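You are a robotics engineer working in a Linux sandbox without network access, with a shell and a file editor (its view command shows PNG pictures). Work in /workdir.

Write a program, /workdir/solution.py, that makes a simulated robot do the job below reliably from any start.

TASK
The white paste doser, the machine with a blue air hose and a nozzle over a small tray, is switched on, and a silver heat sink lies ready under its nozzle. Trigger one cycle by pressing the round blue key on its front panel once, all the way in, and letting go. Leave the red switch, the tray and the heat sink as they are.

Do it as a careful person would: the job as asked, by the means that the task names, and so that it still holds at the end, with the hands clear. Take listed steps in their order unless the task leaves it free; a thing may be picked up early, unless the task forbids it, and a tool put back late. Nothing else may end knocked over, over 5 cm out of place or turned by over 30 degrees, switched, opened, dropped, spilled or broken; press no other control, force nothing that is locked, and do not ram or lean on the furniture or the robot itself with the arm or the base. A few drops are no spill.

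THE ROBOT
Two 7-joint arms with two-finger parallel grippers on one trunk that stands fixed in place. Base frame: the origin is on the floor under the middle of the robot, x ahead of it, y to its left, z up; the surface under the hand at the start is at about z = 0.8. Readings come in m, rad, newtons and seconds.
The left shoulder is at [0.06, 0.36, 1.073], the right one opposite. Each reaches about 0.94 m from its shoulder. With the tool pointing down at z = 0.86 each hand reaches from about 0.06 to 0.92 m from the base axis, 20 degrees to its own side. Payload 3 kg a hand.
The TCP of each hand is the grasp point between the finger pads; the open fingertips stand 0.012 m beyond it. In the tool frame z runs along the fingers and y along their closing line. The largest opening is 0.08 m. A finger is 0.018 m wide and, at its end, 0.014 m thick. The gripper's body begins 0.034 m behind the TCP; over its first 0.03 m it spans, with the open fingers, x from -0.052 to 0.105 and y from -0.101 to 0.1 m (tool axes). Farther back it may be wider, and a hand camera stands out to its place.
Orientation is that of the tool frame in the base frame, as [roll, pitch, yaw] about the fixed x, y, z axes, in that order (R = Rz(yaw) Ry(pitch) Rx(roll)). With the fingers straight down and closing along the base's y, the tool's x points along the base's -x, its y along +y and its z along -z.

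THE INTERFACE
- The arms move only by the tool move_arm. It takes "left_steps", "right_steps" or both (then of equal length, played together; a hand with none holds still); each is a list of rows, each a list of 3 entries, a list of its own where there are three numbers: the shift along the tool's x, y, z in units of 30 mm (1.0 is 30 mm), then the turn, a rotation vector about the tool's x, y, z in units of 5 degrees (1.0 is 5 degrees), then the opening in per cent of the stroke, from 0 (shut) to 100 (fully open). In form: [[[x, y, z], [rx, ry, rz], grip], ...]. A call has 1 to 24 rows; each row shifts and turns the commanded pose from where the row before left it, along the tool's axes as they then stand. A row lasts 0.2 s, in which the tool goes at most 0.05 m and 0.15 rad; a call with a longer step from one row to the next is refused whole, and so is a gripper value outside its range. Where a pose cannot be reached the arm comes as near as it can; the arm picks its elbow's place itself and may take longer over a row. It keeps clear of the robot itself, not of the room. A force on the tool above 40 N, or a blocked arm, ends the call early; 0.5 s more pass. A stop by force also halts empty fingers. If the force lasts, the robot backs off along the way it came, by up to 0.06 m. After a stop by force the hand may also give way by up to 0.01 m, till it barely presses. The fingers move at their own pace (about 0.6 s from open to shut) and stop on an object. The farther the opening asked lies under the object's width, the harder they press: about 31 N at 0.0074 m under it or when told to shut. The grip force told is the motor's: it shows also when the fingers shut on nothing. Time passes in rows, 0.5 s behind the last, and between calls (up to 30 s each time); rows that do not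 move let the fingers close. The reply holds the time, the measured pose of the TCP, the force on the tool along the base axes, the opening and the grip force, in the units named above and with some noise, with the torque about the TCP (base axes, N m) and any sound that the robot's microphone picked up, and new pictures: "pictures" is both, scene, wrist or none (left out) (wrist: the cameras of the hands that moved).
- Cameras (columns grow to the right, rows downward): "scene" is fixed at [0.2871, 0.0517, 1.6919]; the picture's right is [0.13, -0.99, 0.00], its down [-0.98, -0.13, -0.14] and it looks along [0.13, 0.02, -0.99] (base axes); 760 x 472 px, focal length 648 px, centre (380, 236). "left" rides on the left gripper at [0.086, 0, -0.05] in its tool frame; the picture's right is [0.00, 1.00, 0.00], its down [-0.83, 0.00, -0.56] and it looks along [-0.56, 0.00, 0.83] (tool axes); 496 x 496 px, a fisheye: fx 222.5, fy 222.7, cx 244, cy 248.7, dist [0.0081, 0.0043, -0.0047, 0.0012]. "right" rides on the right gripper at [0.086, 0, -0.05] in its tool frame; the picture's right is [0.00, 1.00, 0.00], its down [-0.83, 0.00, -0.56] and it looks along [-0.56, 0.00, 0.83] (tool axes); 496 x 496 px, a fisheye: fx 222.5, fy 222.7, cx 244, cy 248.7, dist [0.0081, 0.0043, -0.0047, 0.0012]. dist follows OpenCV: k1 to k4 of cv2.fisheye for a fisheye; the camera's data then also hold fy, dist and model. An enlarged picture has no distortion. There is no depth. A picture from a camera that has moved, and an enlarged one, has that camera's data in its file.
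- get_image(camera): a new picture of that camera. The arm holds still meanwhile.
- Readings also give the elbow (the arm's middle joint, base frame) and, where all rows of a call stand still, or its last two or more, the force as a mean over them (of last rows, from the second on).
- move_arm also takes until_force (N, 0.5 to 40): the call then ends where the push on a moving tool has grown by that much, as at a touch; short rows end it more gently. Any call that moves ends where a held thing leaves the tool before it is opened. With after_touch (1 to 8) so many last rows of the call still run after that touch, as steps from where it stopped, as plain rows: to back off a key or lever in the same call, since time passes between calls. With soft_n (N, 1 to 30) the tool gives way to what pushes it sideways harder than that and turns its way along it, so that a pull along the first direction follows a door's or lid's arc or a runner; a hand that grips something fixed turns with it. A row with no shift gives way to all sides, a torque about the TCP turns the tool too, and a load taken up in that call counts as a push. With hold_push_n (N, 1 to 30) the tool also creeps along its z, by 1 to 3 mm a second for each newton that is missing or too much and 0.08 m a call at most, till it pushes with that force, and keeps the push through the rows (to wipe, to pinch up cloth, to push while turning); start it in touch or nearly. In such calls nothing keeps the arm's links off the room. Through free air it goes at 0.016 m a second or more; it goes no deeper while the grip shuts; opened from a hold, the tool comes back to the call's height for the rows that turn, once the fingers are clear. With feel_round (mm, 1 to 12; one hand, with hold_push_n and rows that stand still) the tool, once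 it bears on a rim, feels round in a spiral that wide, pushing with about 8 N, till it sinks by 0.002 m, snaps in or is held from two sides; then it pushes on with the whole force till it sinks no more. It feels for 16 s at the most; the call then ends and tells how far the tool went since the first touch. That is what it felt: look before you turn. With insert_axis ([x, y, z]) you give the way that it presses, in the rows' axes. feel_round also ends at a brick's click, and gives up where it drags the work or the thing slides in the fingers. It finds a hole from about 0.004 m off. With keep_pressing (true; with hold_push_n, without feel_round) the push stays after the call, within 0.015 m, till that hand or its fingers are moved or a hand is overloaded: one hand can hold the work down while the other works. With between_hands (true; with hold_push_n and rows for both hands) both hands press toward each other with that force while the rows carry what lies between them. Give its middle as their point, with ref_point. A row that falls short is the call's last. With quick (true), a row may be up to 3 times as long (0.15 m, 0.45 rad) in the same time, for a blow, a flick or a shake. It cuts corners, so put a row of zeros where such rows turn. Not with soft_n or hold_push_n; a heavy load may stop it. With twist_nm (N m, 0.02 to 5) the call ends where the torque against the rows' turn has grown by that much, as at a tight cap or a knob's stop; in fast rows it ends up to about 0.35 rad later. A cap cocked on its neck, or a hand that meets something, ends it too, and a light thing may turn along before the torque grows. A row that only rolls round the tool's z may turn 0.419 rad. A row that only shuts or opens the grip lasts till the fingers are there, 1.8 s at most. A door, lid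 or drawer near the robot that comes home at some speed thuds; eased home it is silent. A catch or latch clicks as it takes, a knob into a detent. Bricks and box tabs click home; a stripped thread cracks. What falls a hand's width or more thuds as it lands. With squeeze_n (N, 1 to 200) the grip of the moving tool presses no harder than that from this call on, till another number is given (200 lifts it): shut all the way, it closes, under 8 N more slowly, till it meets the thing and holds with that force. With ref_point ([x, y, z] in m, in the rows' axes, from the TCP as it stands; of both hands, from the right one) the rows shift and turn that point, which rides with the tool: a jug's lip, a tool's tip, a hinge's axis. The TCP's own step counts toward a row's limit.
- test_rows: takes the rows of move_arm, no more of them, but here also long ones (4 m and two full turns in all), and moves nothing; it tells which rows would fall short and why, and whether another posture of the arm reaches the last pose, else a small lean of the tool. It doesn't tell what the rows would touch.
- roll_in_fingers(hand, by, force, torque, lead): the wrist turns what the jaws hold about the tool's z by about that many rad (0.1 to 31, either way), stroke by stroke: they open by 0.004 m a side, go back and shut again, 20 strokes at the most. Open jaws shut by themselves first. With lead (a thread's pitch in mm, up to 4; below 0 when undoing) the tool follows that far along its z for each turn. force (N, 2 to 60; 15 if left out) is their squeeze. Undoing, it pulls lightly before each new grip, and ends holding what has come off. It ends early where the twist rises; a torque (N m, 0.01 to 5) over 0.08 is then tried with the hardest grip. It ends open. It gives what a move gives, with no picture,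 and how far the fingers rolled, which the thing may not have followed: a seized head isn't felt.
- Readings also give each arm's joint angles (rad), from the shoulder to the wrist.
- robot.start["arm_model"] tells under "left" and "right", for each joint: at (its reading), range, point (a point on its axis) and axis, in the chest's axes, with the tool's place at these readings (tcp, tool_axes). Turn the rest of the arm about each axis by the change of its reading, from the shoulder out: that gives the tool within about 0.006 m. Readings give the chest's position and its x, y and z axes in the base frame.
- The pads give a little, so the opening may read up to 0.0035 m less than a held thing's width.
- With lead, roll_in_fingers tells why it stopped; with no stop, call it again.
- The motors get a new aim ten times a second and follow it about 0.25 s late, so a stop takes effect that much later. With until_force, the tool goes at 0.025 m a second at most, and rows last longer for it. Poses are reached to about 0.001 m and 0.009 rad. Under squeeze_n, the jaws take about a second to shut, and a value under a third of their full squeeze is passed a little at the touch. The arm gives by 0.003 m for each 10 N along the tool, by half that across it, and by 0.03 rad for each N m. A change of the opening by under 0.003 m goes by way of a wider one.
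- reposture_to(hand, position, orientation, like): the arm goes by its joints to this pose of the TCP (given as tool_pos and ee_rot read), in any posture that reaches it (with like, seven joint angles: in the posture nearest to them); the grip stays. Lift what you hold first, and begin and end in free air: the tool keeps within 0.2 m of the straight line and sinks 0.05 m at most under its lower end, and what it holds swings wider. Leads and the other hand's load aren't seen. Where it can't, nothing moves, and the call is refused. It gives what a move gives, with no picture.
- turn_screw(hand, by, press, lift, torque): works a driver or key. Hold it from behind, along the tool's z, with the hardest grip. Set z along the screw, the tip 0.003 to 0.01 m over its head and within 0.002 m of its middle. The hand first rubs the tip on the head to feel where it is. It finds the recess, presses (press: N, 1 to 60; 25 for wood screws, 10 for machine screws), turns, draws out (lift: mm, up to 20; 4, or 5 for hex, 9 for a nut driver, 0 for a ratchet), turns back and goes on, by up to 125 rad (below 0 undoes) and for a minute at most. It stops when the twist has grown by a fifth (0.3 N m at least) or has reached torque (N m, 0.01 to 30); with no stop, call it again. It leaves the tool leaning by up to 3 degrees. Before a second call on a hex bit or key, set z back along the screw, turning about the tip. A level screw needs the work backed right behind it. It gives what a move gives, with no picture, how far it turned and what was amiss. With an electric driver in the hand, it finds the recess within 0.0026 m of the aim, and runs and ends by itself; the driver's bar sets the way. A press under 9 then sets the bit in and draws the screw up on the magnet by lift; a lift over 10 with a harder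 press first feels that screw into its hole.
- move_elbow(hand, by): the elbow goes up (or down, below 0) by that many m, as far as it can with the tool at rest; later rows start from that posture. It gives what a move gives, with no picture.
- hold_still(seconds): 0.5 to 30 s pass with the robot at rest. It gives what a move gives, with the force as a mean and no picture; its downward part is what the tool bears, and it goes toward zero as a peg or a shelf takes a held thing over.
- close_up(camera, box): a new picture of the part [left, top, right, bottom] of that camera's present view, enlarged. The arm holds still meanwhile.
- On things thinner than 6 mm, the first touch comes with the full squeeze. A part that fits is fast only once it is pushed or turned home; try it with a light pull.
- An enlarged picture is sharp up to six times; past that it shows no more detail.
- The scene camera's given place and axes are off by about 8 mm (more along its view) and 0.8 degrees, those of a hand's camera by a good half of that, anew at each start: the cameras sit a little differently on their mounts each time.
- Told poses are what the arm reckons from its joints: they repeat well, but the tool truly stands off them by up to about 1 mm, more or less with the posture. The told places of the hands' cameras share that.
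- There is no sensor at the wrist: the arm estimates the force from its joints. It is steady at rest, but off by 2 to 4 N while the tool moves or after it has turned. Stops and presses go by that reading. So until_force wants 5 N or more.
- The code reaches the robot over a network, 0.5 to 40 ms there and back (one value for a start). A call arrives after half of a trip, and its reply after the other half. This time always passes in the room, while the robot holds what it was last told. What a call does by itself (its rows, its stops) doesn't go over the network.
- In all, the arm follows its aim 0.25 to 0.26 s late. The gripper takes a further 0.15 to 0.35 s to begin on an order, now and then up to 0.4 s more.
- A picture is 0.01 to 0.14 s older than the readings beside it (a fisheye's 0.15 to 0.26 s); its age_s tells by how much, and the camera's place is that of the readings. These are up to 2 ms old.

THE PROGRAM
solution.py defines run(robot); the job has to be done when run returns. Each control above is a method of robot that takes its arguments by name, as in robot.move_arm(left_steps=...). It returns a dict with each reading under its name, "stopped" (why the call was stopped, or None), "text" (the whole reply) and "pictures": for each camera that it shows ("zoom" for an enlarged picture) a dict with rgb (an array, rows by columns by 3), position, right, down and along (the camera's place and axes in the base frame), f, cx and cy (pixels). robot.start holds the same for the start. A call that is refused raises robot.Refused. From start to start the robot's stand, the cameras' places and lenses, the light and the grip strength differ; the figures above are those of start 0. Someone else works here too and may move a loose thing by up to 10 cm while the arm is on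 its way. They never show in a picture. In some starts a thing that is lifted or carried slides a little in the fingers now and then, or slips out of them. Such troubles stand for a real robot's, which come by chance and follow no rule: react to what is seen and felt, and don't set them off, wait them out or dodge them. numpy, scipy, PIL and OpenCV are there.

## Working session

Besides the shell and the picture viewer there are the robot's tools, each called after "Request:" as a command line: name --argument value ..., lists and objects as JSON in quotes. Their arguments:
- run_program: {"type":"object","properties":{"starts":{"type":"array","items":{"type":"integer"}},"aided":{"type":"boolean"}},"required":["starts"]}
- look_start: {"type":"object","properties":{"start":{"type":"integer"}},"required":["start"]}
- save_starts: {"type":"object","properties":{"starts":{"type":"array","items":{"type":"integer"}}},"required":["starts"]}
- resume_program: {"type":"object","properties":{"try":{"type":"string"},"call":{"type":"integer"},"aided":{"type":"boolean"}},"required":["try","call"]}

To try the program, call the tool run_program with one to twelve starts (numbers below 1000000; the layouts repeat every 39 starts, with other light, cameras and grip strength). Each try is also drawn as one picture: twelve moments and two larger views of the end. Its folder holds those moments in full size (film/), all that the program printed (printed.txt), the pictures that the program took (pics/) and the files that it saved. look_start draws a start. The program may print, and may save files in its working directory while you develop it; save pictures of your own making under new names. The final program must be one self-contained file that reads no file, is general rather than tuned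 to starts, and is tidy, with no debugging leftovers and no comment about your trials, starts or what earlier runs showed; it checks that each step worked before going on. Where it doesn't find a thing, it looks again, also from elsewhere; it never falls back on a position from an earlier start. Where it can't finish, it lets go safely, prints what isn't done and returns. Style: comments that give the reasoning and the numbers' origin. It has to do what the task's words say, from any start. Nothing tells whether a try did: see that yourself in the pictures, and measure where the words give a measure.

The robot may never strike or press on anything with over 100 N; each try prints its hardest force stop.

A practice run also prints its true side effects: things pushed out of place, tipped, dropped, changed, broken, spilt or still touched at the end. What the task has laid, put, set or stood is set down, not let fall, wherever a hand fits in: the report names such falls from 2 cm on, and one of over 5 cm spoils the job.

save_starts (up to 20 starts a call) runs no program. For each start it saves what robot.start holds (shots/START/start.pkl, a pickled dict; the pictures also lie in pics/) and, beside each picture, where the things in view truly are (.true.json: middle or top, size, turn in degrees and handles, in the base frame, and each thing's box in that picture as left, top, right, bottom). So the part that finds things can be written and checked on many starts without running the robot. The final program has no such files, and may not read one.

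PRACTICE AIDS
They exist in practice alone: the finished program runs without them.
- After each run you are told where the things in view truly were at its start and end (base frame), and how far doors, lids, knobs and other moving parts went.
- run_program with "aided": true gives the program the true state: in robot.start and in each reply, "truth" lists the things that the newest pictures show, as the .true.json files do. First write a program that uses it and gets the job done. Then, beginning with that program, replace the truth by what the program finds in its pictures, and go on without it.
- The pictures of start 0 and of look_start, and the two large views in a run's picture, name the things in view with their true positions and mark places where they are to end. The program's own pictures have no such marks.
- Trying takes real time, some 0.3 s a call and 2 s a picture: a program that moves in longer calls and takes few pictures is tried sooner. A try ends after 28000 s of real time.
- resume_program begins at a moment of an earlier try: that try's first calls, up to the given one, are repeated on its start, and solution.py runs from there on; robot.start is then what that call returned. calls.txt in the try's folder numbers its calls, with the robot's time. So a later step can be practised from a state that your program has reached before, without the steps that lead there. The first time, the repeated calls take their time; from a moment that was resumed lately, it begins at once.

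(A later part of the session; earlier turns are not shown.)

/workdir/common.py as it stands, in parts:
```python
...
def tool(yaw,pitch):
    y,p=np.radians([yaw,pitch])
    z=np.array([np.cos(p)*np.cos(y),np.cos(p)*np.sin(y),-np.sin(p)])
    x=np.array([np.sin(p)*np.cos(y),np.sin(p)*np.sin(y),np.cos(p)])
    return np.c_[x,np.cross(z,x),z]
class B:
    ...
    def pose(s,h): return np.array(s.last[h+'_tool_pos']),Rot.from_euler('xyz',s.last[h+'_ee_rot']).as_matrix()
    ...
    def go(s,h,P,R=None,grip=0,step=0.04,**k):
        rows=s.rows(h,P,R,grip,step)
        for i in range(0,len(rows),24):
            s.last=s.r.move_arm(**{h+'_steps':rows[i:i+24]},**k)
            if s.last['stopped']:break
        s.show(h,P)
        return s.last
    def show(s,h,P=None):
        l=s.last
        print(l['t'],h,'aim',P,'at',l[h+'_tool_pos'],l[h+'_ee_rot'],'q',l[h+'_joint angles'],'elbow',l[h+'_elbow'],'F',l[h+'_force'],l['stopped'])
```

Request:
run_program --starts '[0]' --aided true

```text
start 0: the program ran to its end; ended at 12 s after 11 calls; force stops 0; side effects: none; picture: runs/004_start0/film.png
truly, at the start (base frame, m): paste doser dose key middle [0.584, 0.085, 0.848], slid to -0.0 (shut 0.0, open 0.005); coil winder spindle middle [0.67, -0.36, 0.939], turned to -0.0 degrees (shut 0.0, open 360.0); copper wire spool middle [0.768, -0.294, 0.957], turned -90.0 degrees; coil winder spool turntable middle [0.768, -0.294, 0.936], turned to 0.0 degrees (shut 0.0, open 360.0); transistor module middle [0.41, -0.16, 0.813], turned -87.0 degrees; paste doser power switch middle [0.583, 0.037, 0.85], turned to 7.0 degrees (shut -7.0, open 7.0); bobbin middle [0.42, -0.28, 0.817], turned -84.0 degrees; press-fit header middle [0.428, 0.419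, 0.825], slid to 0.0 (shut 0.0, open 0.005); coil winder zero key middle [0.584, -0.42, 0.86], slid to -0.0 (shut 0.0, open 0.005); header card middle [0.41, 0.46, 0.814], turned -93.0 degrees; paste doser slide tray middle [0.676, 0.14, 0.897], slid to 0.0 (shut 0.0, open 0.16); heat sink middle [0.71, 0.14, 0.915], turned 90.0 degrees; coil winder crank middle [0.69, -0.507, 0.949], turned to -0.0 degrees (shut 0.0, open 360.0); wiping cloth middle [0.423, -0.502, 0.801], its own corners [[0.327, -0.417, 0.803], [0.337, -0.593, 0.801], [0.514, -0.584, 0.801], [0.504, -0.408, 0.801]], 100% lying open
truly, at the end (base frame, m): paste doser dose key middle [0.584, 0.085, 0.848], slid to -0.0 (shut 0.0, open 0.005); paste doser power switch middle [0.583, 0.037, 0.85], turned to 7.0 degrees (shut -7.0, open 7.0); paste doser slide tray middle [0.676, 0.14, 0.897], slid to 0.0 (shut 0.0, open 0.16); heat sink middle [0.71, 0.14, 0.915], turned 90.0 degrees; transistor module middle [0.41, -0.16, 0.813], turned -87.0 degrees; coil winder zero key middle [0.584, -0.42, 0.86], slid to -0.0 (shut 0.0, open 0.005); bobbin middle [0.42, -0.28, 0.817], turned -84.0 degrees; coil winder spindle middle [0.67, -0.36, 0.939], turned to -0.0 degrees (shut 0.0, open 360.0); wiping cloth middle [0.423, -0.502, 0.801], its own corners [[0.327, -0.417, 0.803], [0.337, -0.593, 0.801], [0.514, -0.584, 0.801], [0.504, -0.408, 0.801]], 100% lying open; press-fit header middle [0.428, 0.419, 0.825], slid to 0.0 (shut 0.0, open 0.005); coil winder crank middle [0.69, -0.507, 0.949], turned to -0.0 degrees (shut 0.0, open 360.0); header card middle [0.41, 0.46, 0.814], turned -93.0 degrees; copper wire spool middle [0.768, -0.294, 0.957], turned -90.0 degrees; coil winder spool turntable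 middle [0.768, -0.294, 0.936], turned to 0.0 degrees (shut 0.0, open 360.0)
truly, parts that move: paste doser dose key slides from 0 (shut) to 5 (open) mm: -0 at the start, -0 to -0 on the way, -0 at the end; coil winder spindle turns from 0 (shut) to 360 (open) degrees: -0 at the start, -0 to -0 on the way, -0 at the end; coil winder spool turntable turns from 0 (shut) to 360 (open) degrees: 0 at the start, 0 to 0 on the way, 0 at the end; paste doser power switch turns from -7 (shut) to 7 (open) degrees: 7 at the start, 7 to 7 on the way, 7 at the end; press-fit header slides from 0 (shut) to 5 (open) mm: 0 at the start, 0 to 0 on the way, 0 at the end; coil winder zero key slides from 0 (shut) to 5 (open) mm: -0 at the start, -0 to -0 on the way, -0 at the end; paste doser slide tray slides from 0 (shut) to 160 (open) mm: 0 at the start, 0 to 0 on the way, 0 at the end; coil winder crank turns from 0 (shut) to 360 (open) degrees: -0 at the start, -0 to -0 on the way, -0 at the end
about the tool's z of: [5.236, -2.443]
chest position: [0.0001, 0.0001, 1.073]
chest axes: [[1.0, 0.0, -0.0001], [0.0, 1.0, -0.0001], [0.0001, 0.0001, 1.0]]
t: 9.2
left_tool_pos: [0.4198, 0.0496, 1.05]
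left_ee_rot: [-3.141, -1.047, 0.169]
left_force: [-0.2, 4.3, -1.5]
left_torque: [0.03, -0.08, -1.0]
left_grip_width: 0.0
left_grasp_force: 23.0
left_joint angles: [1.395, -0.307, -0.429, 2.604, -1.513, 1.014, -0.974]
left_elbow: [0.09, 0.3901, 1.3969]
right_tool_pos: [0.3995, -0.4, 1.1196]
right_ee_rot: [3.142, 0.0, -3.14]
right_force: [0.4, 0.3, 0.0]
right_torque: [-0.16, 0.02, -0.02]
right_grip_width: 0.08
right_grasp_force: 0.0
right_joint angles: [0.087, -0.698, -0.171, 2.578, -0.117, 1.257, -0.009]
right_elbow: [-0.079, -0.3861, 1.367]
chest position: [0.0001, 0.0, 1.073]
chest axes: [[1.0, 0.0, -0.0001], [0.0, 1.0, 0.0], [0.0001, 0.0, 1.0]]
10.3 left aim [0.448 0.085 0.948] at [0.4478, 0.0859, 0.9477] [3.135, -1.311, 0.363] q [1.356, 0.105, -0.389, 2.569, -1.653, 1.192, -0.485] elbow [0.114, 0.261, 1.3789] F [-0.3, 4.7, -1.1] None
11.3 left aim [0.478 0.085 0.888] at [0.4778, 0.0849, 0.8877] [3.129, -1.31, 0.36] q [1.339, 0.339, -0.431, 2.464, -1.71, 1.094, -0.349] elbow [0.1342, 0.1971, 1.3462] F [0.5, 3.9, 0.1] None
12.2 left aim [0.518 0.085 0.868] at [0.5177, 0.0852, 0.8681] [3.134, -1.309, 0.354] q [1.271, 0.45, -0.445, 2.361, -1.763, 1.028, -0.326] elbow [0.1542, 0.1751, 1.3252] F [-1.1, 4.7, -0.3] None
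t: 12.2
left_tool_pos: [0.5177, 0.0852, 0.8681]
left_ee_rot: [3.134, -1.309, 0.354]
left_force: [-1.1, 4.7, -0.3]
left_torque: [0.27, -0.02, -1.08]
left_grip_width: 0.0
left_grasp_force: 22.9
left_joint angles: [1.271, 0.45, -0.445, 2.361, -1.763, 1.028, -0.326]
left_elbow: [0.1542, 0.1751, 1.3252]
right_tool_pos: [0.3993, -0.3998, 1.1197]
right_ee_rot: [-3.14, 0.0, -3.14]
right_force: [-0.4, 1.0, 0.7]
right_torque: [-0.22, -0.09, -0.03]
right_grip_width: 0.08
right_grasp_force: 0.0
right_joint angles: [0.087, -0.698, -0.171, 2.578, -0.117, 1.255, -0.009]
right_elbow: [-0.079, -0.3861, 1.367]
left joints allow a turn about the tool's z of: [3.316, -2.443]
chest position: [-0.0001, 0.0001, 1.073]
chest axes: [[1.0, 0.0, 0.0001], [0.0, 1.0, -0.0001], [-0.0001, 0.0001, 1.0]]
1.40 times; it has an f, cx and cy of its own
{'position': array([0.4921, 0.0768, 0.964 ]), 'right': array([ 0.3403, -0.9403,  0.0028]), 'down': array([-0.7114, -0.2594, -0.6532]), 'along': array([ 0.615 ,  0.2203, -0.7572]), 'f': 312.1, 'cx': 169.0, 'cy': 180.1, 'age_s': 0.187}
```

```bash
cd /workdir; ls runs/004_start0 runs/004_start0/*/; cat runs/004_start0/calls.txt; cat > mont.py <<'E'
import sys
from PIL import Image
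out=sys.argv[1];cols=int(sys.argv[2]);H=int(sys.argv[3]);ims=[Image.open(f).convert('RGB') for f in sys.argv[4:]]
ims=[i.resize((i.width*H//i.height,H),Image.LANCZOS) for i in ims]
w=max(i.width for i in ims)
W=Image.new('RGB',(w*cols,H*((len(ims)+cols-1)//cols)))
for k,i in enumerate(ims):W.paste(i,((k%cols)*w,(k//cols)*H))
W.save(out)
E
python3 mont.py pics/m.png 3 496 runs/004_start0/pics/00[1-9]*left.png runs/004_start0/pics/*zoom*.png
```

```text
runs/004_start0:
calls.txt
film
film.png
pics
pics.pkl
printed.txt
solution.py

runs/004_start0/film/:
00_0s.png
01_6s.png
02_6s.png
03_9s.png
04_9s.png
05_10s.png
06_10s.png
07_11s.png
08_11s.png
09_12s.png
10_12s.png
11_12s.png

runs/004_start0/pics/:
000_left.json
000_left.png
000_right.json
000_right.png
000_scene.json
000_scene.png
004_left.json
004_left.png
004_scene.json
004_scene.png
006_left.json
006_left.png
007_scene.json
007_scene.png
008_left.json
008_left.png
008_scene.json
008_scene.png
009_left.json
009_left.png
009_scene.json
009_scene.png
010_left.json
010_left.png
010_scene.json
010_scene.png
011_zoom.json
011_zoom.png
1 1.1 s move_arm
2 3.2 s move_arm
3 4.7 s move_arm
4 6.2 s move_arm
5 9.2 s reposture_to
6 9.2 s get_image
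7 9.2 s get_image
8 10.3 s move_arm
9 11.3 s move_arm
10 12.2 s move_arm
11 12.2 s close_up
```

View /workdir/runs/004_start0/film.png

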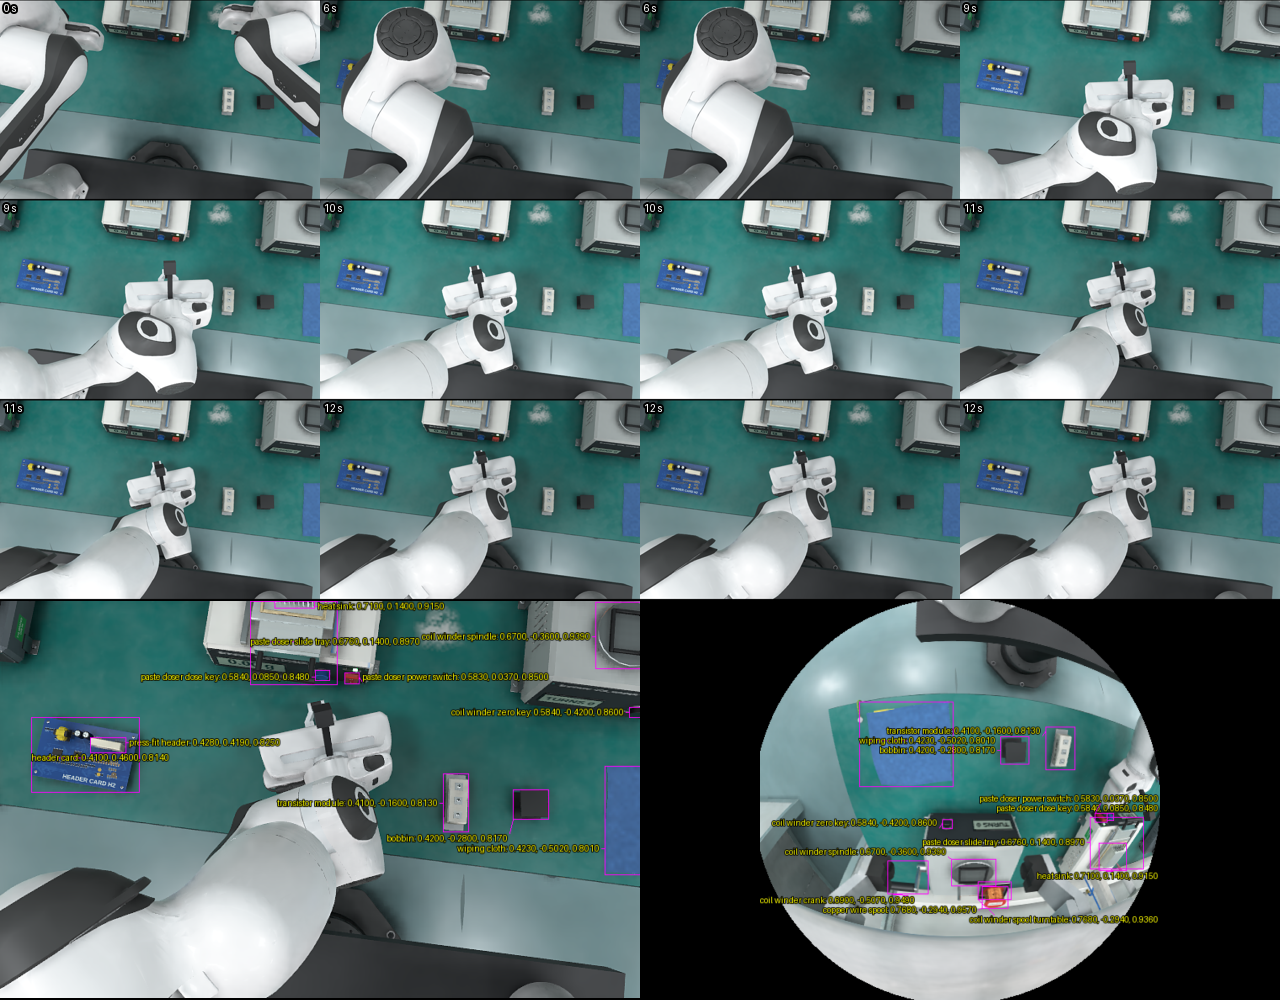

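View /workdir/pics/m.png

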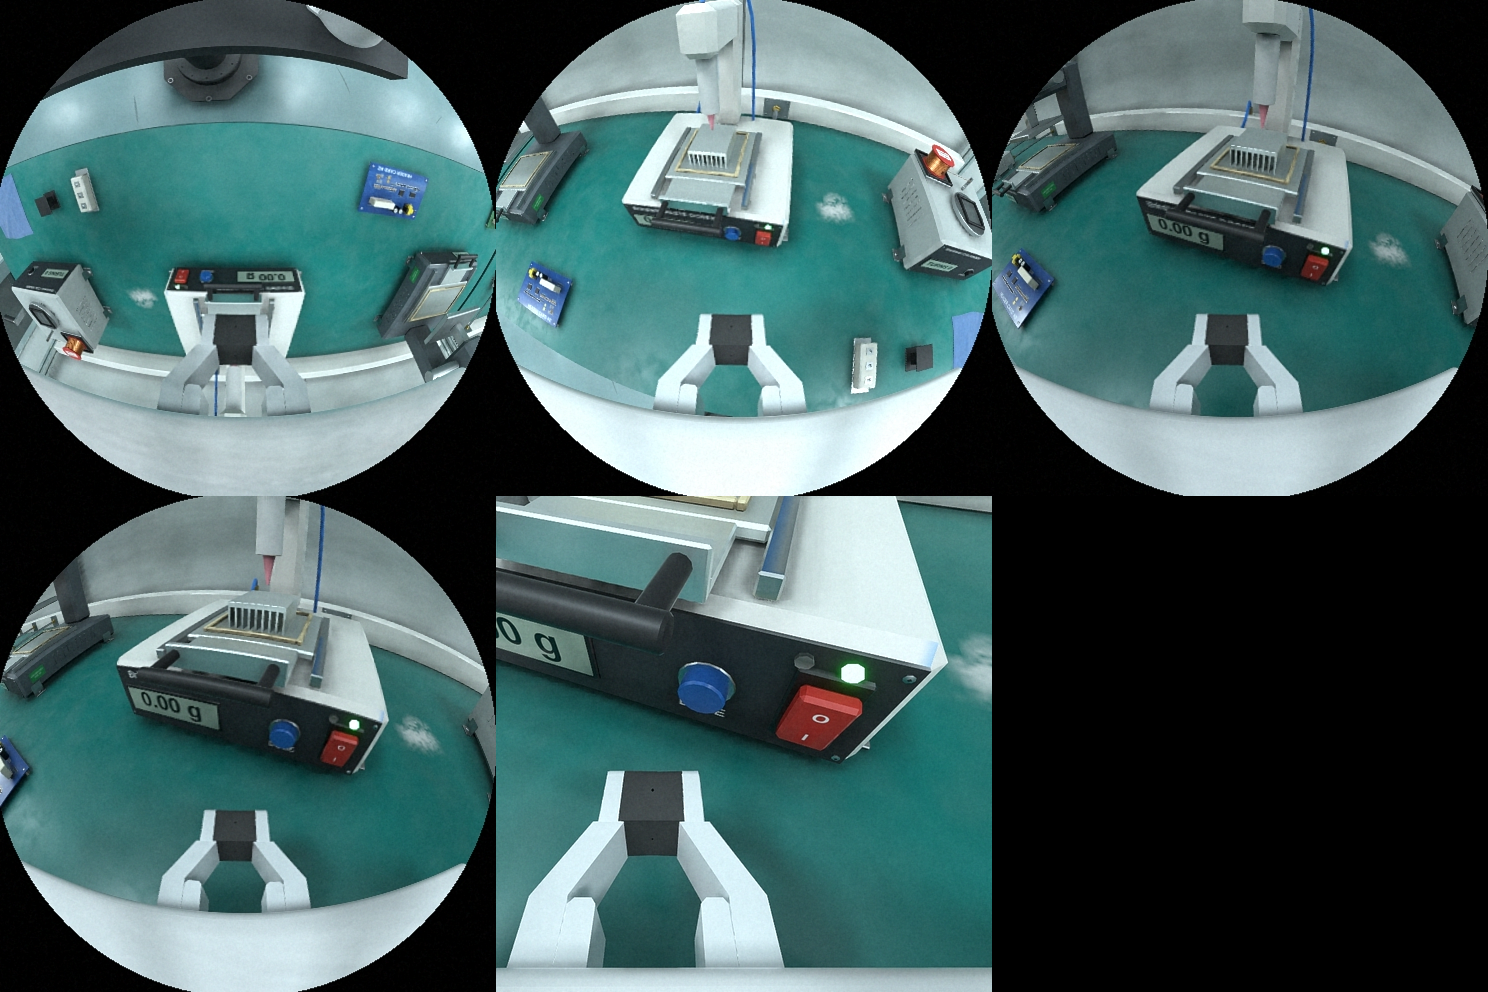

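Request:
save_starts --starts '[29,30,31,32,33,34,35,36,37,38,53,92]'

```text
shots/29: start.pkl, pics/000_scene.true.json, pics/000_right.true.json, pics/000_left.true.json
shots/30: start.pkl, pics/000_scene.true.json, pics/000_right.true.json, pics/000_left.true.json
shots/31: start.pkl, pics/000_scene.true.json, pics/000_right.true.json, pics/000_left.true.json
shots/32: start.pkl, pics/000_scene.true.json, pics/000_right.true.json, pics/000_left.true.json
shots/33: start.pkl, pics/000_scene.true.json, pics/000_right.true.json, pics/000_left.true.json
shots/34: start.pkl, pics/000_scene.true.json, pics/000_right.true.json, pics/000_left.true.json
shots/35: start.pkl, pics/000_scene.true.json, pics/000_right.true.json, pics/000_left.true.json
shots/36: start.pkl, pics/000_scene.true.json, pics/000_right.true.json, pics/000_left.true.json
shots/37: start.pkl, pics/000_scene.true.json, pics/000_right.true.json, pics/000_left.true.json
shots/38: start.pkl, pics/000_scene.true.json, pics/000_right.true.json, pics/000_left.true.json
shots/53: start.pkl, pics/000_scene.true.json, pics/000_right.true.json, pics/000_left.true.json
shots/92: start.pkl, pics/000_scene.true.json, pics/000_right.true.json, pics/000_left.true.json
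```

```bash
cd /workdir; python3 -c "
import json,glob,pickle
for s in list(range(29,39))+[53,92]:
    t={}
    d=pickle.load(open(f'shots/{s}/start.pkl','rb'))
    for f in glob.glob(f'shots/{s}/pics/*.true.json'):
        for th in json.load(open(f))['things']: t[th['name']]=th
    k=t['paste doser dose key'];print(s,k['handles'],k['axis'],d['left_tool_pos'],d['right_tool_pos'],d['left_ee_rot'])
"
cat common.py > solution.py; cat >> solution.py <<'E'
def th(r,n='paste doser dose key'):
    tr=r.get('truth') or []
    things=tr['things'] if isinstance(tr,dict) else tr
    return ([t for t in things if t['name']==n]+[None])[0]
def run(robot):
    b=B(robot)
    K=np.array(th(robot.start)['handles'][0])
    p,_=b.pose('right')
    b.go('right',[p[0],p[1],1.12],grip=100)
    b.go('right',[0.40,-0.40,1.12],grip=100)
    p,_=b.pose('left')
    b.go('left',[p[0],p[1],1.12],grip=0)
    b.go('left',[0.38,0.15,1.12],grip=0)
    R=tool(10,30)
    b.last=robot.reposture_to(hand='left',position=[0.42,0.05,1.05],orientation=Rot.from_matrix(R).as_euler('xyz').tolist(),like=[1.2,0.2,-0.3,2.3,-1.7,1.0,-0.4])
    # right hand as a side camera
    Rr=Rot.from_euler('z',90,degrees=True).as_matrix()@np.diag([-1.,1,-1])
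    b.go('right',[K[0]-0.035,K[1]-0.22,1.05],Rr,grip=100)
    b.go('right',[K[0]-0.035,K[1]-0.22,0.84],Rr,grip=100)
    pics=[]
    R=tool(20,15)
    corner=np.array([0.008,0.012,0.012])
    T=K-R@corner
    for off in ([-0.10,0,0.08],[-0.05,0,0.01],[-0.015,0,0.0]):
        r=b.go('left',T+off,R,pictures='wrist');pics.append(r['pictures']['left'])
    b.go('left',T+[-0.004,0,0],R)
    f0=np.array(b.last['left_force'])
    for i in range(24):
        r=robot.move_arm(left_steps=[[(R.T@[0.001,0,0]/0.03).tolist(),[0,0,0],0]],pictures='wrist' if i%3==0 else 'none');b.last=r
        f=np.array(r['left_force'])
        print(i,r['t'],(np.array(r['left_tool_pos'])-T)*1000,f,r['left_torque'],th(r) and th(r)['now'],{k:v for k,v in r.items() if 'sound' in k or 'hear' in k})
        if f0[0]-f[0]>18:break
    print(r['text'])
    pics.append(robot.get_image(camera='right')['pictures']['right'])
    pics.append(robot.close_up(camera='right',box=[180,300,310,430])['pictures']['zoom'])
    pics.append(robot.get_image(camera='left')['pictures']['left'])
    robot.get_image(camera='scene')
    r=b.go('left',T+[-0.05,0,0.01],R,pictures='wrist');print(r['text'])
    for i in range(4):
        r=robot.hold_still(seconds=1);print(r['text'][-300:])
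        pics.append(robot.get_image(camera='left')['pictures']['left'])
    pickle.dump(pics,open('pics.pkl','wb'))
E
```

```text
29 [[0.578, 0.035, 0.848]] [1.0, 0.0, 0.0] [0.4778, 0.206, 1.0901] [0.5619, -0.249, 1.0304] [3.142, 0.002, 3.141]
30 [[0.528, -0.015, 0.848]] [1.0, 0.0, 0.0] [0.6443, 0.2191, 1.0692] [0.4883, -0.1904, 1.0846] [3.141, -0.002, 3.142]
31 [[0.578, 0.035, 0.848]] [1.0, 0.0, 0.0] [0.5064, 0.2258, 1.0288] [0.5657, -0.2542, 1.0373] [3.141, 0.0, -3.14]
32 [[0.578, 0.035, 0.848]] [1.0, 0.0, 0.0] [0.5303, 0.3165, 1.07] [0.5136, -0.2239, 0.9851] [3.141, 0.0, -3.14]
33 [[0.578, 0.035, 0.848]] [1.0, 0.0, 0.0] [0.599, 0.2903, 1.0838] [0.5694, -0.2599, 1.0506] [3.141, 0.0, -3.14]
34 [[0.578, 0.035, 0.848]] [1.0, 0.0, 0.0] [0.5011, 0.2829, 1.0474] [0.6252, -0.2546, 1.0392] [-3.141, 0.0, 3.14]
35 [[0.578, 0.035, 0.848]] [1.0, 0.0, 0.0] [0.5482, 0.3212, 1.0431] [0.5189, -0.142, 1.0239] [-3.142, 0.0, -3.14]
36 [[0.578, 0.035, 0.848]] [1.0, 0.0, 0.0] [0.4964, 0.2934, 1.0154] [0.4919, -0.1619, 1.0415] [-3.142, 0.0, 3.142]
37 [[0.828, -0.015, 0.848]] [1.0, 0.0, 0.0] [0.5697, 0.1685, 1.0805] [0.6198, -0.2401, 0.9975] [3.142, 0.0, -3.14]
38 [[0.828, -0.015, 0.848]] [1.0, 0.0, 0.0] [0.6083, 0.3086, 1.0293] [0.4846, -0.2377, 1.0115] [3.14, 0.0, -3.141]
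53 [[0.828, -0.015, 0.848]] [1.0, 0.0, 0.0] [0.6165, 0.1892, 1.0332] [0.5941, -0.2503, 1.0181] [-3.141, 0.0, -3.14]
92 [[0.828, -0.015, 0.848]] [1.0, 0.0, 0.0] [0.4659, 0.2369, 1.0178] [0.5382, -0.2198, 1.0516] [3.141, 0.0, -3.142]
```

Request:
run_program --starts '[0]' --aided true

```text
start 0: the program ran to its end; ended at 40 s after 44 calls; force stops 0; side effects: none; picture: runs/006_start0/film.png
truly, at the start (base frame, m): paste doser dose key middle [0.584, 0.085, 0.848], slid to -0.0 (shut 0.0, open 0.005); coil winder spindle middle [0.67, -0.36, 0.939], turned to -0.0 degrees (shut 0.0, open 360.0); copper wire spool middle [0.768, -0.294, 0.957], turned -90.0 degrees; coil winder spool turntable middle [0.768, -0.294, 0.936], turned to 0.0 degrees (shut 0.0, open 360.0); transistor module middle [0.41, -0.16, 0.813], turned -87.0 degrees; paste doser power switch middle [0.583, 0.037, 0.85], turned to 7.0 degrees (shut -7.0, open 7.0); bobbin middle [0.42, -0.28, 0.817], turned -84.0 degrees; press-fit header middle [0.428, 0.419, 0.825], slid to 0.0 (shut 0.0, open 0.005); coil winder zero key middle [0.584, -0.42, 0.86], slid to -0.0 (shut 0.0, open 0.005); header card middle [0.41, 0.46, 0.814], turned -93.0 degrees; paste doser slide tray middle [0.676, 0.14, 0.897], slid to 0.0 (shut 0.0, open 0.16); heat sink middle [0.71, 0.14, 0.915], turned 90.0 degrees; coil winder crank middle [0.69, -0.507, 0.949], turned to -0.0 degrees (shut 0.0, open 360.0); wiping cloth middle [0.423, -0.502, 0.801], its own corners [[0.327, -0.417, 0.803], [0.337, -0.593, 0.801], [0.514, -0.584, 0.801], [0.504, -0.408, 0.801]], 100% lying open
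truly, at the end (base frame, m): paste doser dose key middle [0.584, 0.085, 0.848], slid to -0.0 (shut 0.0, open 0.005); paste doser power switch middle [0.583, 0.037, 0.85], turned to 7.0 degrees (shut -7.0, open 7.0); transistor module middle [0.41, -0.16, 0.813], turned -87.0 degrees; paste doser slide tray middle [0.676, 0.14, 0.897], slid to 0.0 (shut 0.0, open 0.16); bobbin middle [0.42, -0.28, 0.817], turned -84.0 degrees; heat sink middle [0.71, 0.14, 0.915], turned 90.0 degrees; coil winder spindle middle [0.67, -0.36, 0.939], turned to -0.0 degrees (shut 0.0, open 360.0); coil winder zero key middle [0.584, -0.42, 0.86], slid to -0.0 (shut 0.0, open 0.005); press-fit header middle [0.428, 0.419, 0.825], slid to 0.0 (shut 0.0, open 0.005); wiping cloth middle [0.423, -0.502, 0.801], its own corners [[0.327, -0.417, 0.803], [0.337, -0.593, 0.801], [0.514, -0.584, 0.801], [0.504, -0.408, 0.801]], 100% lying open; header card middle [0.41, 0.46, 0.814], turned -93.0 degrees
truly, parts that move: paste doser dose key slides from 0 (shut) to 5 (open) mm: -0 at the start, -0 to 5 on the way, -0 at the end; coil winder spindle turns from 0 (shut) to 360 (open) degrees: -0 at the start, -0 to -0 on the way, -0 at the end; coil winder spool turntable turns from 0 (shut) to 360 (open) degrees: 0 at the start, 0 to 0 on the way, 0 at the end; paste doser power switch turns from -7 (shut) to 7 (open) degrees: 7 at the start, 7 to 7 on the way, 7 at the end; press-fit header slides from 0 (shut) to 5 (open) mm: 0 at the start, 0 to 0 on the way, 0 at the end; coil winder zero key slides from 0 (shut) to 5 (open) mm: -0 at the start, -0 to -0 on the way, -0 at the end; paste doser slide tray slides from 0 (shut) to 160 (open) mm: 0 at the start, 0 to 0 on the way, 0 at the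 end; coil winder crank turns from 0 (shut) to 360 (open) degrees: -0 at the start, -0 to -0 on the way, -0 at the end
_width: 0.08
right_grasp_force: 0.0
right_joint angles: [0.337, 0.349, 0.093, 2.286, -0.065, 0.511, -1.089]
right_elbow: [0.2321, -0.292, 1.3422]
left joints allow a turn about the tool's z of: [3.316, -2.269]
chest position: [-0.0007, 0.0001, 1.073]
chest axes: [[1.0, 0.0, 0.0006], [0.0, 1.0, -0.0001], [-0.0006, 0.0001, 1.0]]
34.1 left aim [0.5111 0.0916 0.8534] at [0.5196, 0.0921, 0.8533] [3.137, -1.311, 0.351] q [1.255, 0.489, -0.436, 2.358, -1.784, 1.025, -0.284] elbow [0.1601, 0.1669, 1.3169] F [-0.2, 5.2, -1.2] None
t: 34.1
left_tool_pos: [0.5196, 0.0921, 0.8533]
left_ee_rot: [3.137, -1.311, 0.351]
left_force: [-0.2, 5.2, -1.2]
left_torque: [0.28, 0.03, -1.03]
left_grip_width: 0.0
left_grasp_force: 23.4
left_joint angles: [1.255, 0.489, -0.436, 2.358, -1.784, 1.025, -0.284]
left_elbow: [0.1601, 0.1669, 1.3169]
right_tool_pos: [0.5427, -0.1361, 0.8397]
right_ee_rot: [3.14, 0.0, -1.573]
right_force: [0.6, -1.4, -0.7]
right_torque: [-0.01, 0.08, -0.08]
right_grip_width: 0.08
right_grasp_force: 0.0
right_joint angles: [0.337, 0.349, 0.093, 2.285, -0.065, 0.511, -1.089]
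right_elbow: [0.2321, -0.292, 1.3422]
left joints allow a turn about the tool's z of: [3.316, -2.269]
chest position: [0.0, 0.0, 1.0729]
chest axes: [[1.0, 0.0, -0.0001], [0.0, 1.0, 0.0], [0.0001, 0.0, 1.0]]
-1.17]
right_torque: [-0.01, 0.09, -0.11]
right_grip_width: 0.08
right_grasp_force: 0.2
right_joint angles: [0.337, 0.349, 0.093, 2.286, -0.065, 0.511, -1.089]
right_elbow: [0.2321, -0.292, 1.3422]
chest position: [-0.0001, 0.0, 1.0729]
chest axes: [[1.0, 0.0, 0.0], [0.0, 1.0, 0.0], [0.0, 0.0, 1.0]]
, -0.73]
right_torque: [0.03, 0.08, -0.1]
right_grip_width: 0.08
right_grasp_force: 0.1
right_joint angles: [0.337, 0.349, 0.093, 2.286, -0.065, 0.511, -1.089]
right_elbow: [0.2321, -0.292, 1.3422]
chest position: [-0.0001, 0.0, 1.0729]
chest axes: [[1.0, 0.0, 0.0], [0.0, 1.0, 0.0], [0.0, 0.0, 1.0]]
4, -0.68]
right_torque: [0.0, 0.11, -0.1]
right_grip_width: 0.08
right_grasp_force: 0.1
right_joint angles: [0.337, 0.349, 0.093, 2.286, -0.065, 0.511, -1.089]
right_elbow: [0.2321, -0.292, 1.3422]
chest position: [-0.0001, 0.0, 1.0729]
chest axes: [[1.0, 0.0, 0.0], [0.0, 1.0, 0.0], [0.0, 0.0, 1.0]]
 -0.94]
right_torque: [0.01, 0.08, -0.12]
right_grip_width: 0.08
right_grasp_force: 0.0
right_joint angles: [0.337, 0.349, 0.093, 2.286, -0.065, 0.511, -1.089]
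right_elbow: [0.2321, -0.292, 1.3422]
chest position: [-0.0001, 0.0, 1.0729]
chest axes: [[1.0, 0.0, 0.0], [0.0, 1.0, 0.0], [0.0, 0.0, 1.0]]
```

```bash
cd /workdir; head -38 runs/006_start0/printed.txt; grep -i -E "sound|hear|click" runs/006_start0/printed.txt; ls runs/006_start0/pics/*.png | tr '\n' ' '; python3 mont.py pics/m.png 4 496 $(ls runs/006_start0/pics/*.png | grep -v scene | tail -12)
```

```text
1.1 right aim [np.float64(0.5653), np.float64(-0.1581), 1.12] at [0.5651, -0.1583, 1.1203] [3.141, 0.002, -3.14] q [0.293, -0.045, 0.086, 1.995, 0.003, 1.192, 0.375] elbow [0.1231, -0.3341, 1.3919] F [0.8, -0.2, -0.6] None
3.2 right aim [0.4, -0.4, 1.12] at [0.3999, -0.4003, 1.1195] [3.138, 0.002, -3.14] q [0.087, -0.698, -0.175, 2.578, -0.115, 1.253, -0.012] elbow [-0.0789, -0.387, 1.367] F [0.4, 1.6, -0.6] None
4.7 left aim [np.float64(0.4544), np.float64(0.2992), 1.12] at [0.4549, 0.2992, 1.1204] [-3.142, -0.002, -3.142] q [0.068, -0.492, 0.073, 2.435, 0.038, 1.199, 0.12] elbow [-0.017, 0.3591, 1.39] F [0.3, 0.9, 0.4] None
6.2 left aim [0.38, 0.15, 1.12] at [0.3799, 0.1493, 1.1195] [3.14, 0.0, -3.14] q [0.218, -0.574, 0.314, 2.475, 0.178, 1.225, 0.426] elbow [-0.049, 0.358, 1.3809] F [0.5, 0.3, -1.8] None
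12.7 right aim [np.float64(0.5429999999999999), np.float64(-0.135), 1.05] at [0.5434, -0.1344, 1.0499] [-3.14, 0.002, -1.571] q [0.543, -0.021, -0.106, 2.15, 0.0, 1.011, -1.134] elbow [0.1289, -0.328, 1.391] F [1.1, -1.1, -0.8] None
14.9 right aim [np.float64(0.5429999999999999), np.float64(-0.135), 0.84] at [0.5427, -0.1361, 0.84] [3.14, -0.002, -1.571] q [0.337, 0.349, 0.093, 2.283, -0.066, 0.513, -1.089] elbow [0.2321, -0.292, 1.3422] F [1.4, -0.4, -1.7] None
16.2 left aim [0.4611 0.0916 0.9234] at [0.4616, 0.0919, 0.9232] [3.127, -1.318, 0.365] q [1.332, 0.19, -0.403, 2.545, -1.702, 1.157, -0.415] elbow [0.123, 0.2371, 1.3689] F [-1.2, 3.4, -0.8] None
17.4 left aim [0.5111 0.0916 0.8534] at [0.511, 0.0925, 0.8531] [-3.138, -1.305, 0.346] q [1.281, 0.48, -0.449, 2.374, -1.766, 1.023, -0.286] elbow [0.1551, 0.167, 1.319] F [0.7, 3.3, -1.3] None
18.1 left aim [0.5461 0.0916 0.8434] at [0.5452, 0.0902, 0.8435] [-3.136, -1.302, 0.344] q [1.225, 0.555, -0.456, 2.281, -1.796, 0.972, -0.29] elbow [0.172, 0.1558, 1.3029] F [-0.3, 4.0, -1.9] None
18.8 left aim [0.5571 0.0916 0.8434] at [0.5577, 0.0916, 0.8431] [-3.141, -1.311, 0.347] q [1.21, 0.574, -0.463, 2.255, -1.812, 0.963, -0.288] elbow [0.1771, 0.154, 1.2979] F [-1.2, 3.3, -0.3] None
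0 19.5 [-2.358   0.5963 -0.0784] [-0.7  3.8 -1.4] [0.3, -0.06, -1.09] -0.0 {}
1 20.2 [-1.458   0.6963 -0.0784] [-0.9  3.9 -2. ] [0.34, -0.15, -1.04] -0.0 {}
2 20.9 [-0.558   0.6963 -0.1784] [-1.4  4.1 -2.3] [0.37, -0.24, -1.1] 0.0002 {}
3 21.6 [ 0.142   0.5963 -0.0784] [-1.3  4.4 -2.2] [0.35, -0.17, -1.14] 0.0008 {}
4 22.4 [ 0.942   0.4963 -0.0784] [-1.7  4.3 -2.2] [0.3, -0.1, -1.11] 0.0014 {}
5 23.1 [1.642  0.5963 0.1216] [-2.5  4.3 -2.6] [0.38, -0.15, -1.09] 0.0025 {}
6 23.8 [ 2.542   0.6963 -0.1784] [-3.  4. -2.] [0.31, -0.11, -0.99] 0.0031 {'heard': 'click'}
7 24.5 [ 3.342   0.6963 -0.0784] [-3.   4.6 -1.4] [0.29, -0.04, -1.05] 0.0038 {}
8 25.2 [ 4.542   0.4963 -0.1784] [-3.2  4.2 -1.1] [0.27, -0.03, -0.94] 0.0049 {}
9 25.9 [ 5.042   0.4963 -0.1784] [-4.6  5.5 -1.5] [0.28, -0.09, -1.03] 0.005 {}
10 26.7 [ 5.242   0.5963 -0.1784] [-5.4  5.5 -0.9] [0.25, -0.03, -1.01] 0.005 {}
11 27.4 [ 5.642   0.5963 -0.1784] [-7.7  5.6 -0.8] [0.25, -0.1, -1.06] 0.005 {}
12 28.1 [ 5.742   0.5963 -0.1784] [-8.3  5.6 -0.4] [0.26, -0.12, -1.08] 0.005 {}
13 28.8 [6.242  0.3963 0.0216] [-10.    5.4  -0.2] [0.28, -0.18, -1.03] 0.005 {}
14 29.5 [6.742  0.3963 0.0216] [-12.1   5.2   0.3] [0.24, -0.22, -0.99] 0.005 {}
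15 30.2 [ 6.942   0.4963 -0.1784] [-12.8   5.6   0.8] [0.26, -0.22, -1.0] 0.005 {}
16 31.0 [ 7.342   0.4963 -0.2784] [-15.2   5.7   1.1] [0.22, -0.22, -1.05] 0.005 {}
17 31.7 [ 7.442   0.4963 -0.2784] [-15.6   5.8   1.4] [0.24, -0.21, -1.05] 0.005 {}
18 32.4 [ 7.742   0.5963 -0.1784] [-18.6   8.1   2.3] [0.28, -0.28, -1.04] 0.005 {}
19 33.1 [ 7.942   0.5963 -0.1784] [-21.5   8.3   2.9] [0.28, -0.34, -1.05] 0.005 {}
t: 33.1
left_tool_pos: [0.569, 0.0922, 0.8432]
left_ee_rot: [3.135, -1.312, 0.353]
left_force: [-21.5, 8.3, 2.9]
left_torque: [0.28, -0.34, -1.05]
left_grip_width: 0.0
left_grasp_force: 22.9
left_joint angles: [1.19, 0.592, -0.464, 2.227, -1.826, 0.949, -0.291]
6 23.8 [ 2.542   0.6963 -0.1784] [-3.  4. -2.] [0.31, -0.11, -0.99] 0.0031 {'heard': 'click'}
runs/006_start0/pics/000_left.png runs/006_start0/pics/000_right.png runs/006_start0/pics/000_scene.png runs/006_start0/pics/010_left.png runs/006_start0/pics/011_left.png runs/006_start0/pics/012_left.png runs/006_start0/pics/015_left.png runs/006_start0/pics/018_left.png runs/006_start0/pics/022_left.png runs/006_start0/pics/025_left.png runs/006_start0/pics/028_left.png runs/006_start0/pics/032_left.png runs/006_start0/pics/035_left.png runs/006_start0/pics/038_right.png runs/006_start0/pics/039_zoom.png runs/006_start0/pics/040_left.png runs/006_start0/pics/041_scene.png runs/006_start0/pics/042_left.png runs/006_start0/pics/044_left.png runs/006_start0/pics/046_left.png runs/006_start0/pics/049_left.png runs/006_start0/pics/051_left.png 
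```

View /workdir/pics/m.png

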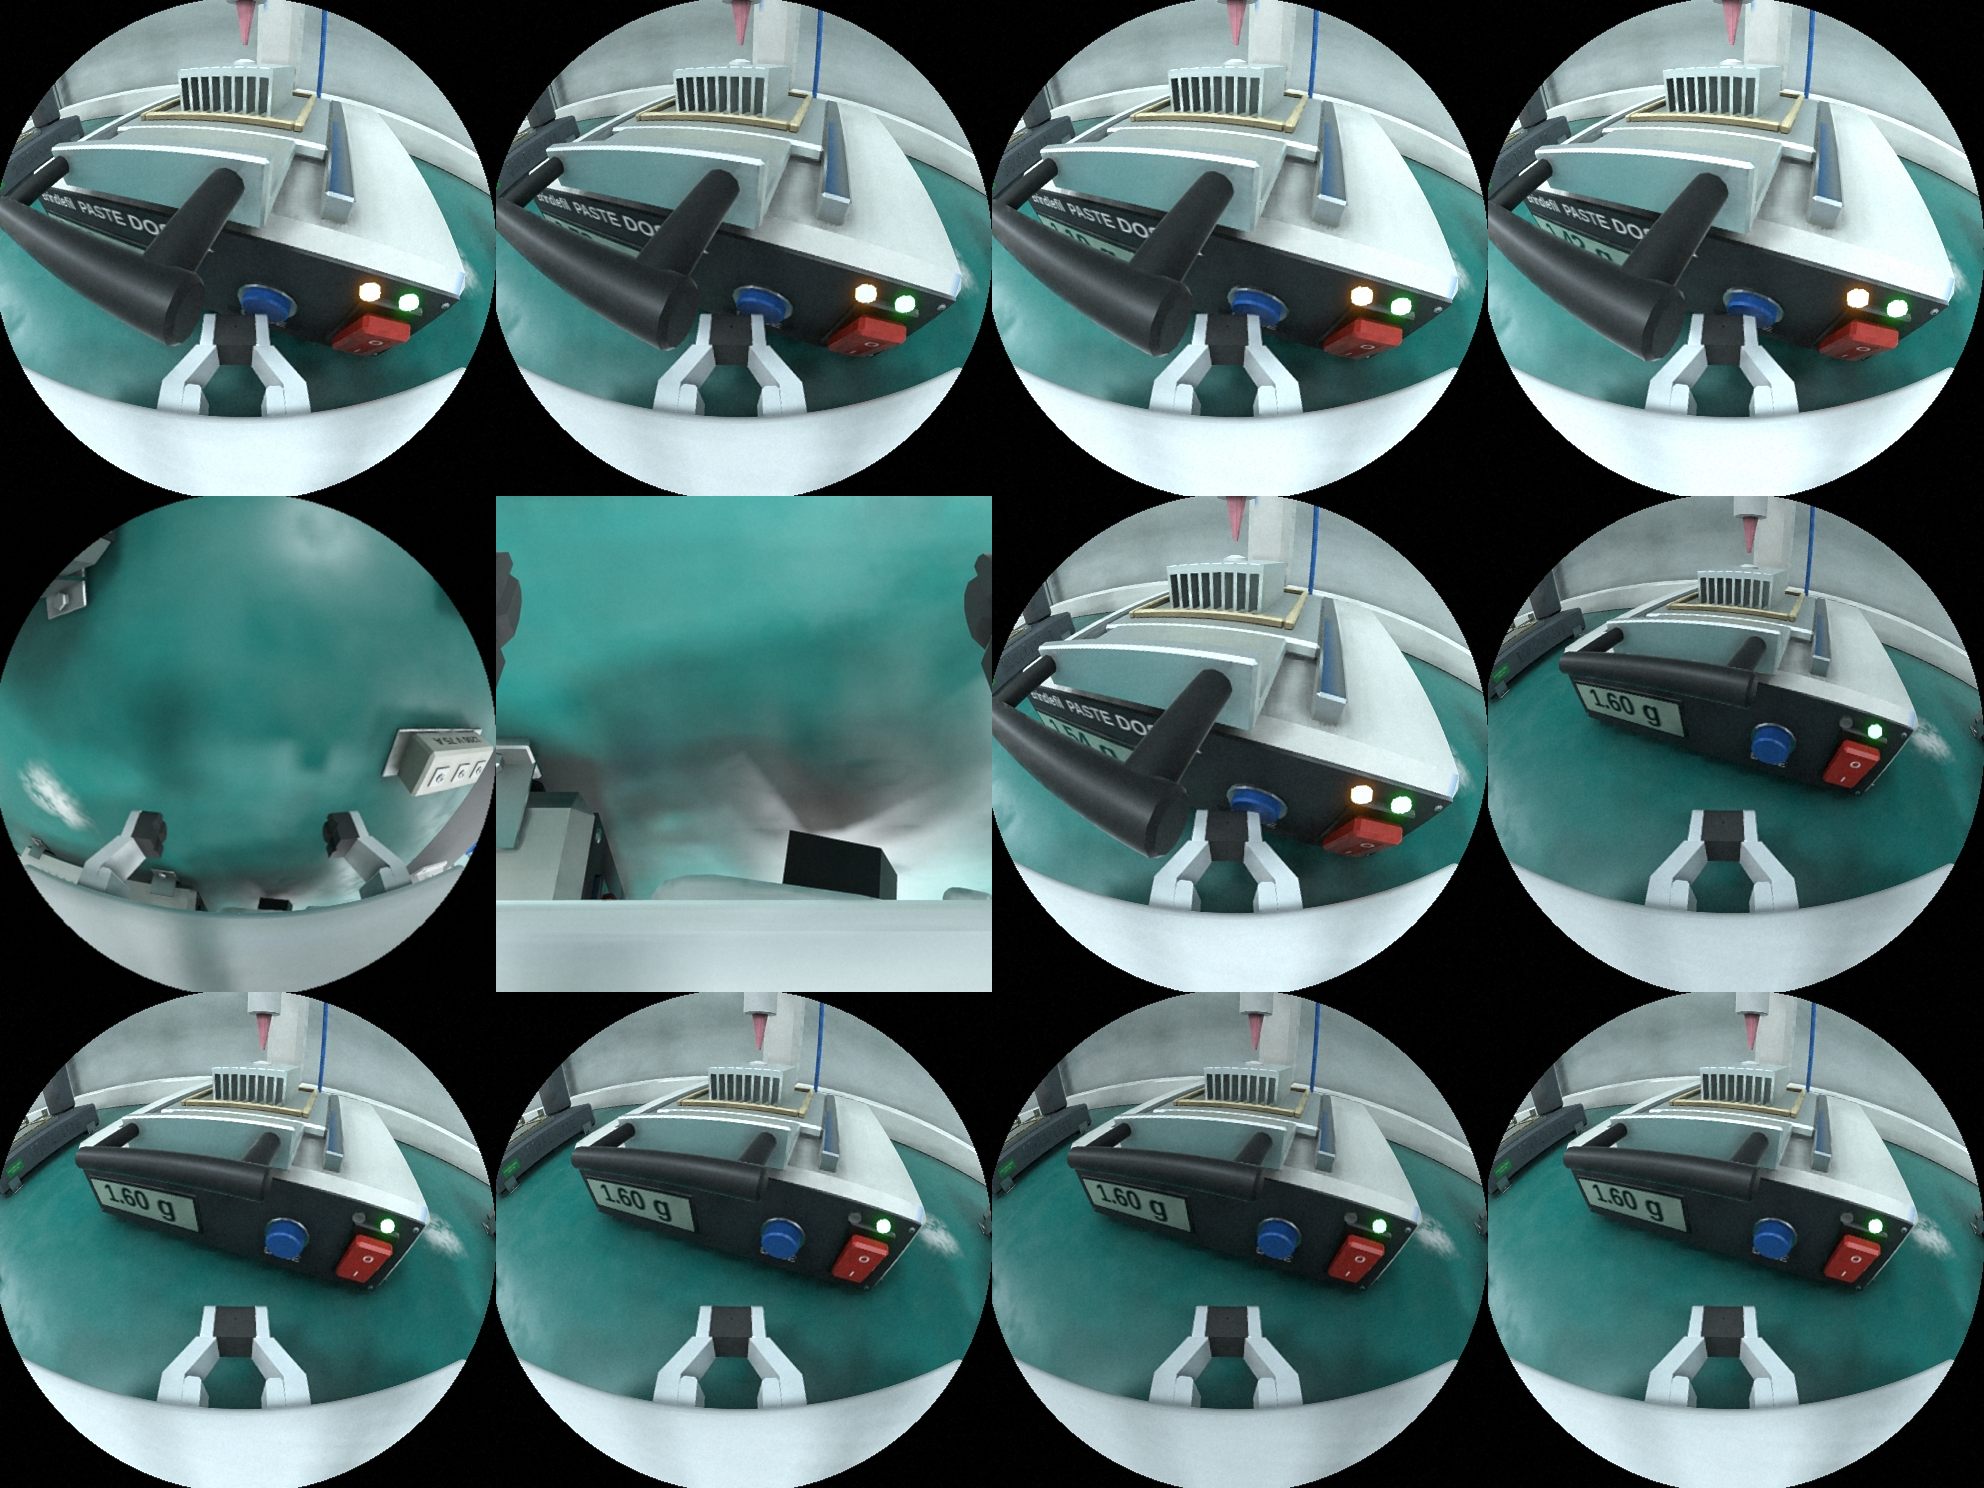

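```bash
cd /workdir; cat common.py > solution.py; cat >> solution.py <<'E'
def th(r,n='paste doser dose key'):
    tr=r.get('truth') or []
    things=tr['things'] if isinstance(tr,dict) else tr
    return ([t for t in things if t['name']==n]+[None])[0]
def run(robot):
    b=B(robot)
    K=np.array(th(robot.start)['handles'][0])
    D={'K':K}
    def keep(n,r,c='left'): D[n]=dict(r['pictures'][c],pose=b.pose('left'),t=r.get('t'))
    p,_=b.pose('right')
    b.go('right',[p[0]-0.04,p[1],1.10],grip=100)
    b.go('right',[0.40,-0.40,1.12],grip=100)
    p,_=b.pose('left')
    b.go('left',[p[0]-0.04,p[1],1.10],grip=0)
    b.go('left',[0.38,0.15,1.12],grip=0)
    R=tool(0,20)
    b.last=robot.reposture_to(hand='left',position=[0.42,0.05,1.05],orientation=Rot.from_matrix(R).as_euler('xyz').tolist(),like=[1.4,-0.3,-0.4,2.6,-1.7,1.0,-0.8])
    b.show('left')
    keep('look0',robot.get_image(camera='left'))
    keep('look1',b.go('left',[0.42,-0.07,1.02],R,pictures='wrist'))
    for n,off,y in (('mid0',[-0.11,0.0,0.06],0),('mid1',[-0.075,-0.04,0.03],20)):
        keep(n,b.go('left',K+off,tool(y,15),pictures='wrist'))
    keep('fing',robot.close_up(camera='left',box=[164,270,324,430]),'zoom')
    R=tool(20,15)
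    corner=np.array([0.008,0.012,0.012])
    T=K-R@corner
    keep('near0',b.go('left',T+[-0.04,0,0.0],R,pictures='wrist'))
    keep('near1',b.go('left',T+[-0.02,0,0.0],R,pictures='wrist'))
    keep('near1z',robot.close_up(camera='left',box=[164,210,364,410]),'zoom')
    a=(R.T@[1,0,0]/0.03)
    r=robot.move_arm(left_steps=[[(a*0.002).tolist(),[0,0,0],0]]*20+[[(-a*0.015).tolist(),[0,0,0],0]]*2,until_force=10,after_touch=2,pictures='wrist');b.last=r
    print(r['text']);print([k for k in r])
    keep('after0',r)
    for i in range(1,7):
        r=robot.hold_still(seconds=2);print(r['t'],r.get('heard'))
        keep(f'after{i}',robot.get_image(camera='left'))
    b.go('left',T+[-0.12,0,0.03],R)
    b.go('left',[0.45,0.05,1.15],tool(0,0))
    r=b.go('left',[0.45,0.05,1.15],tool(0,0)@Rot.from_euler('z',90,degrees=True).as_matrix(),pictures='scene')
    keep('profile',r,'scene')
    pickle.dump(D,open('D.pkl','wb'))
E
```

```text
(no output)
```

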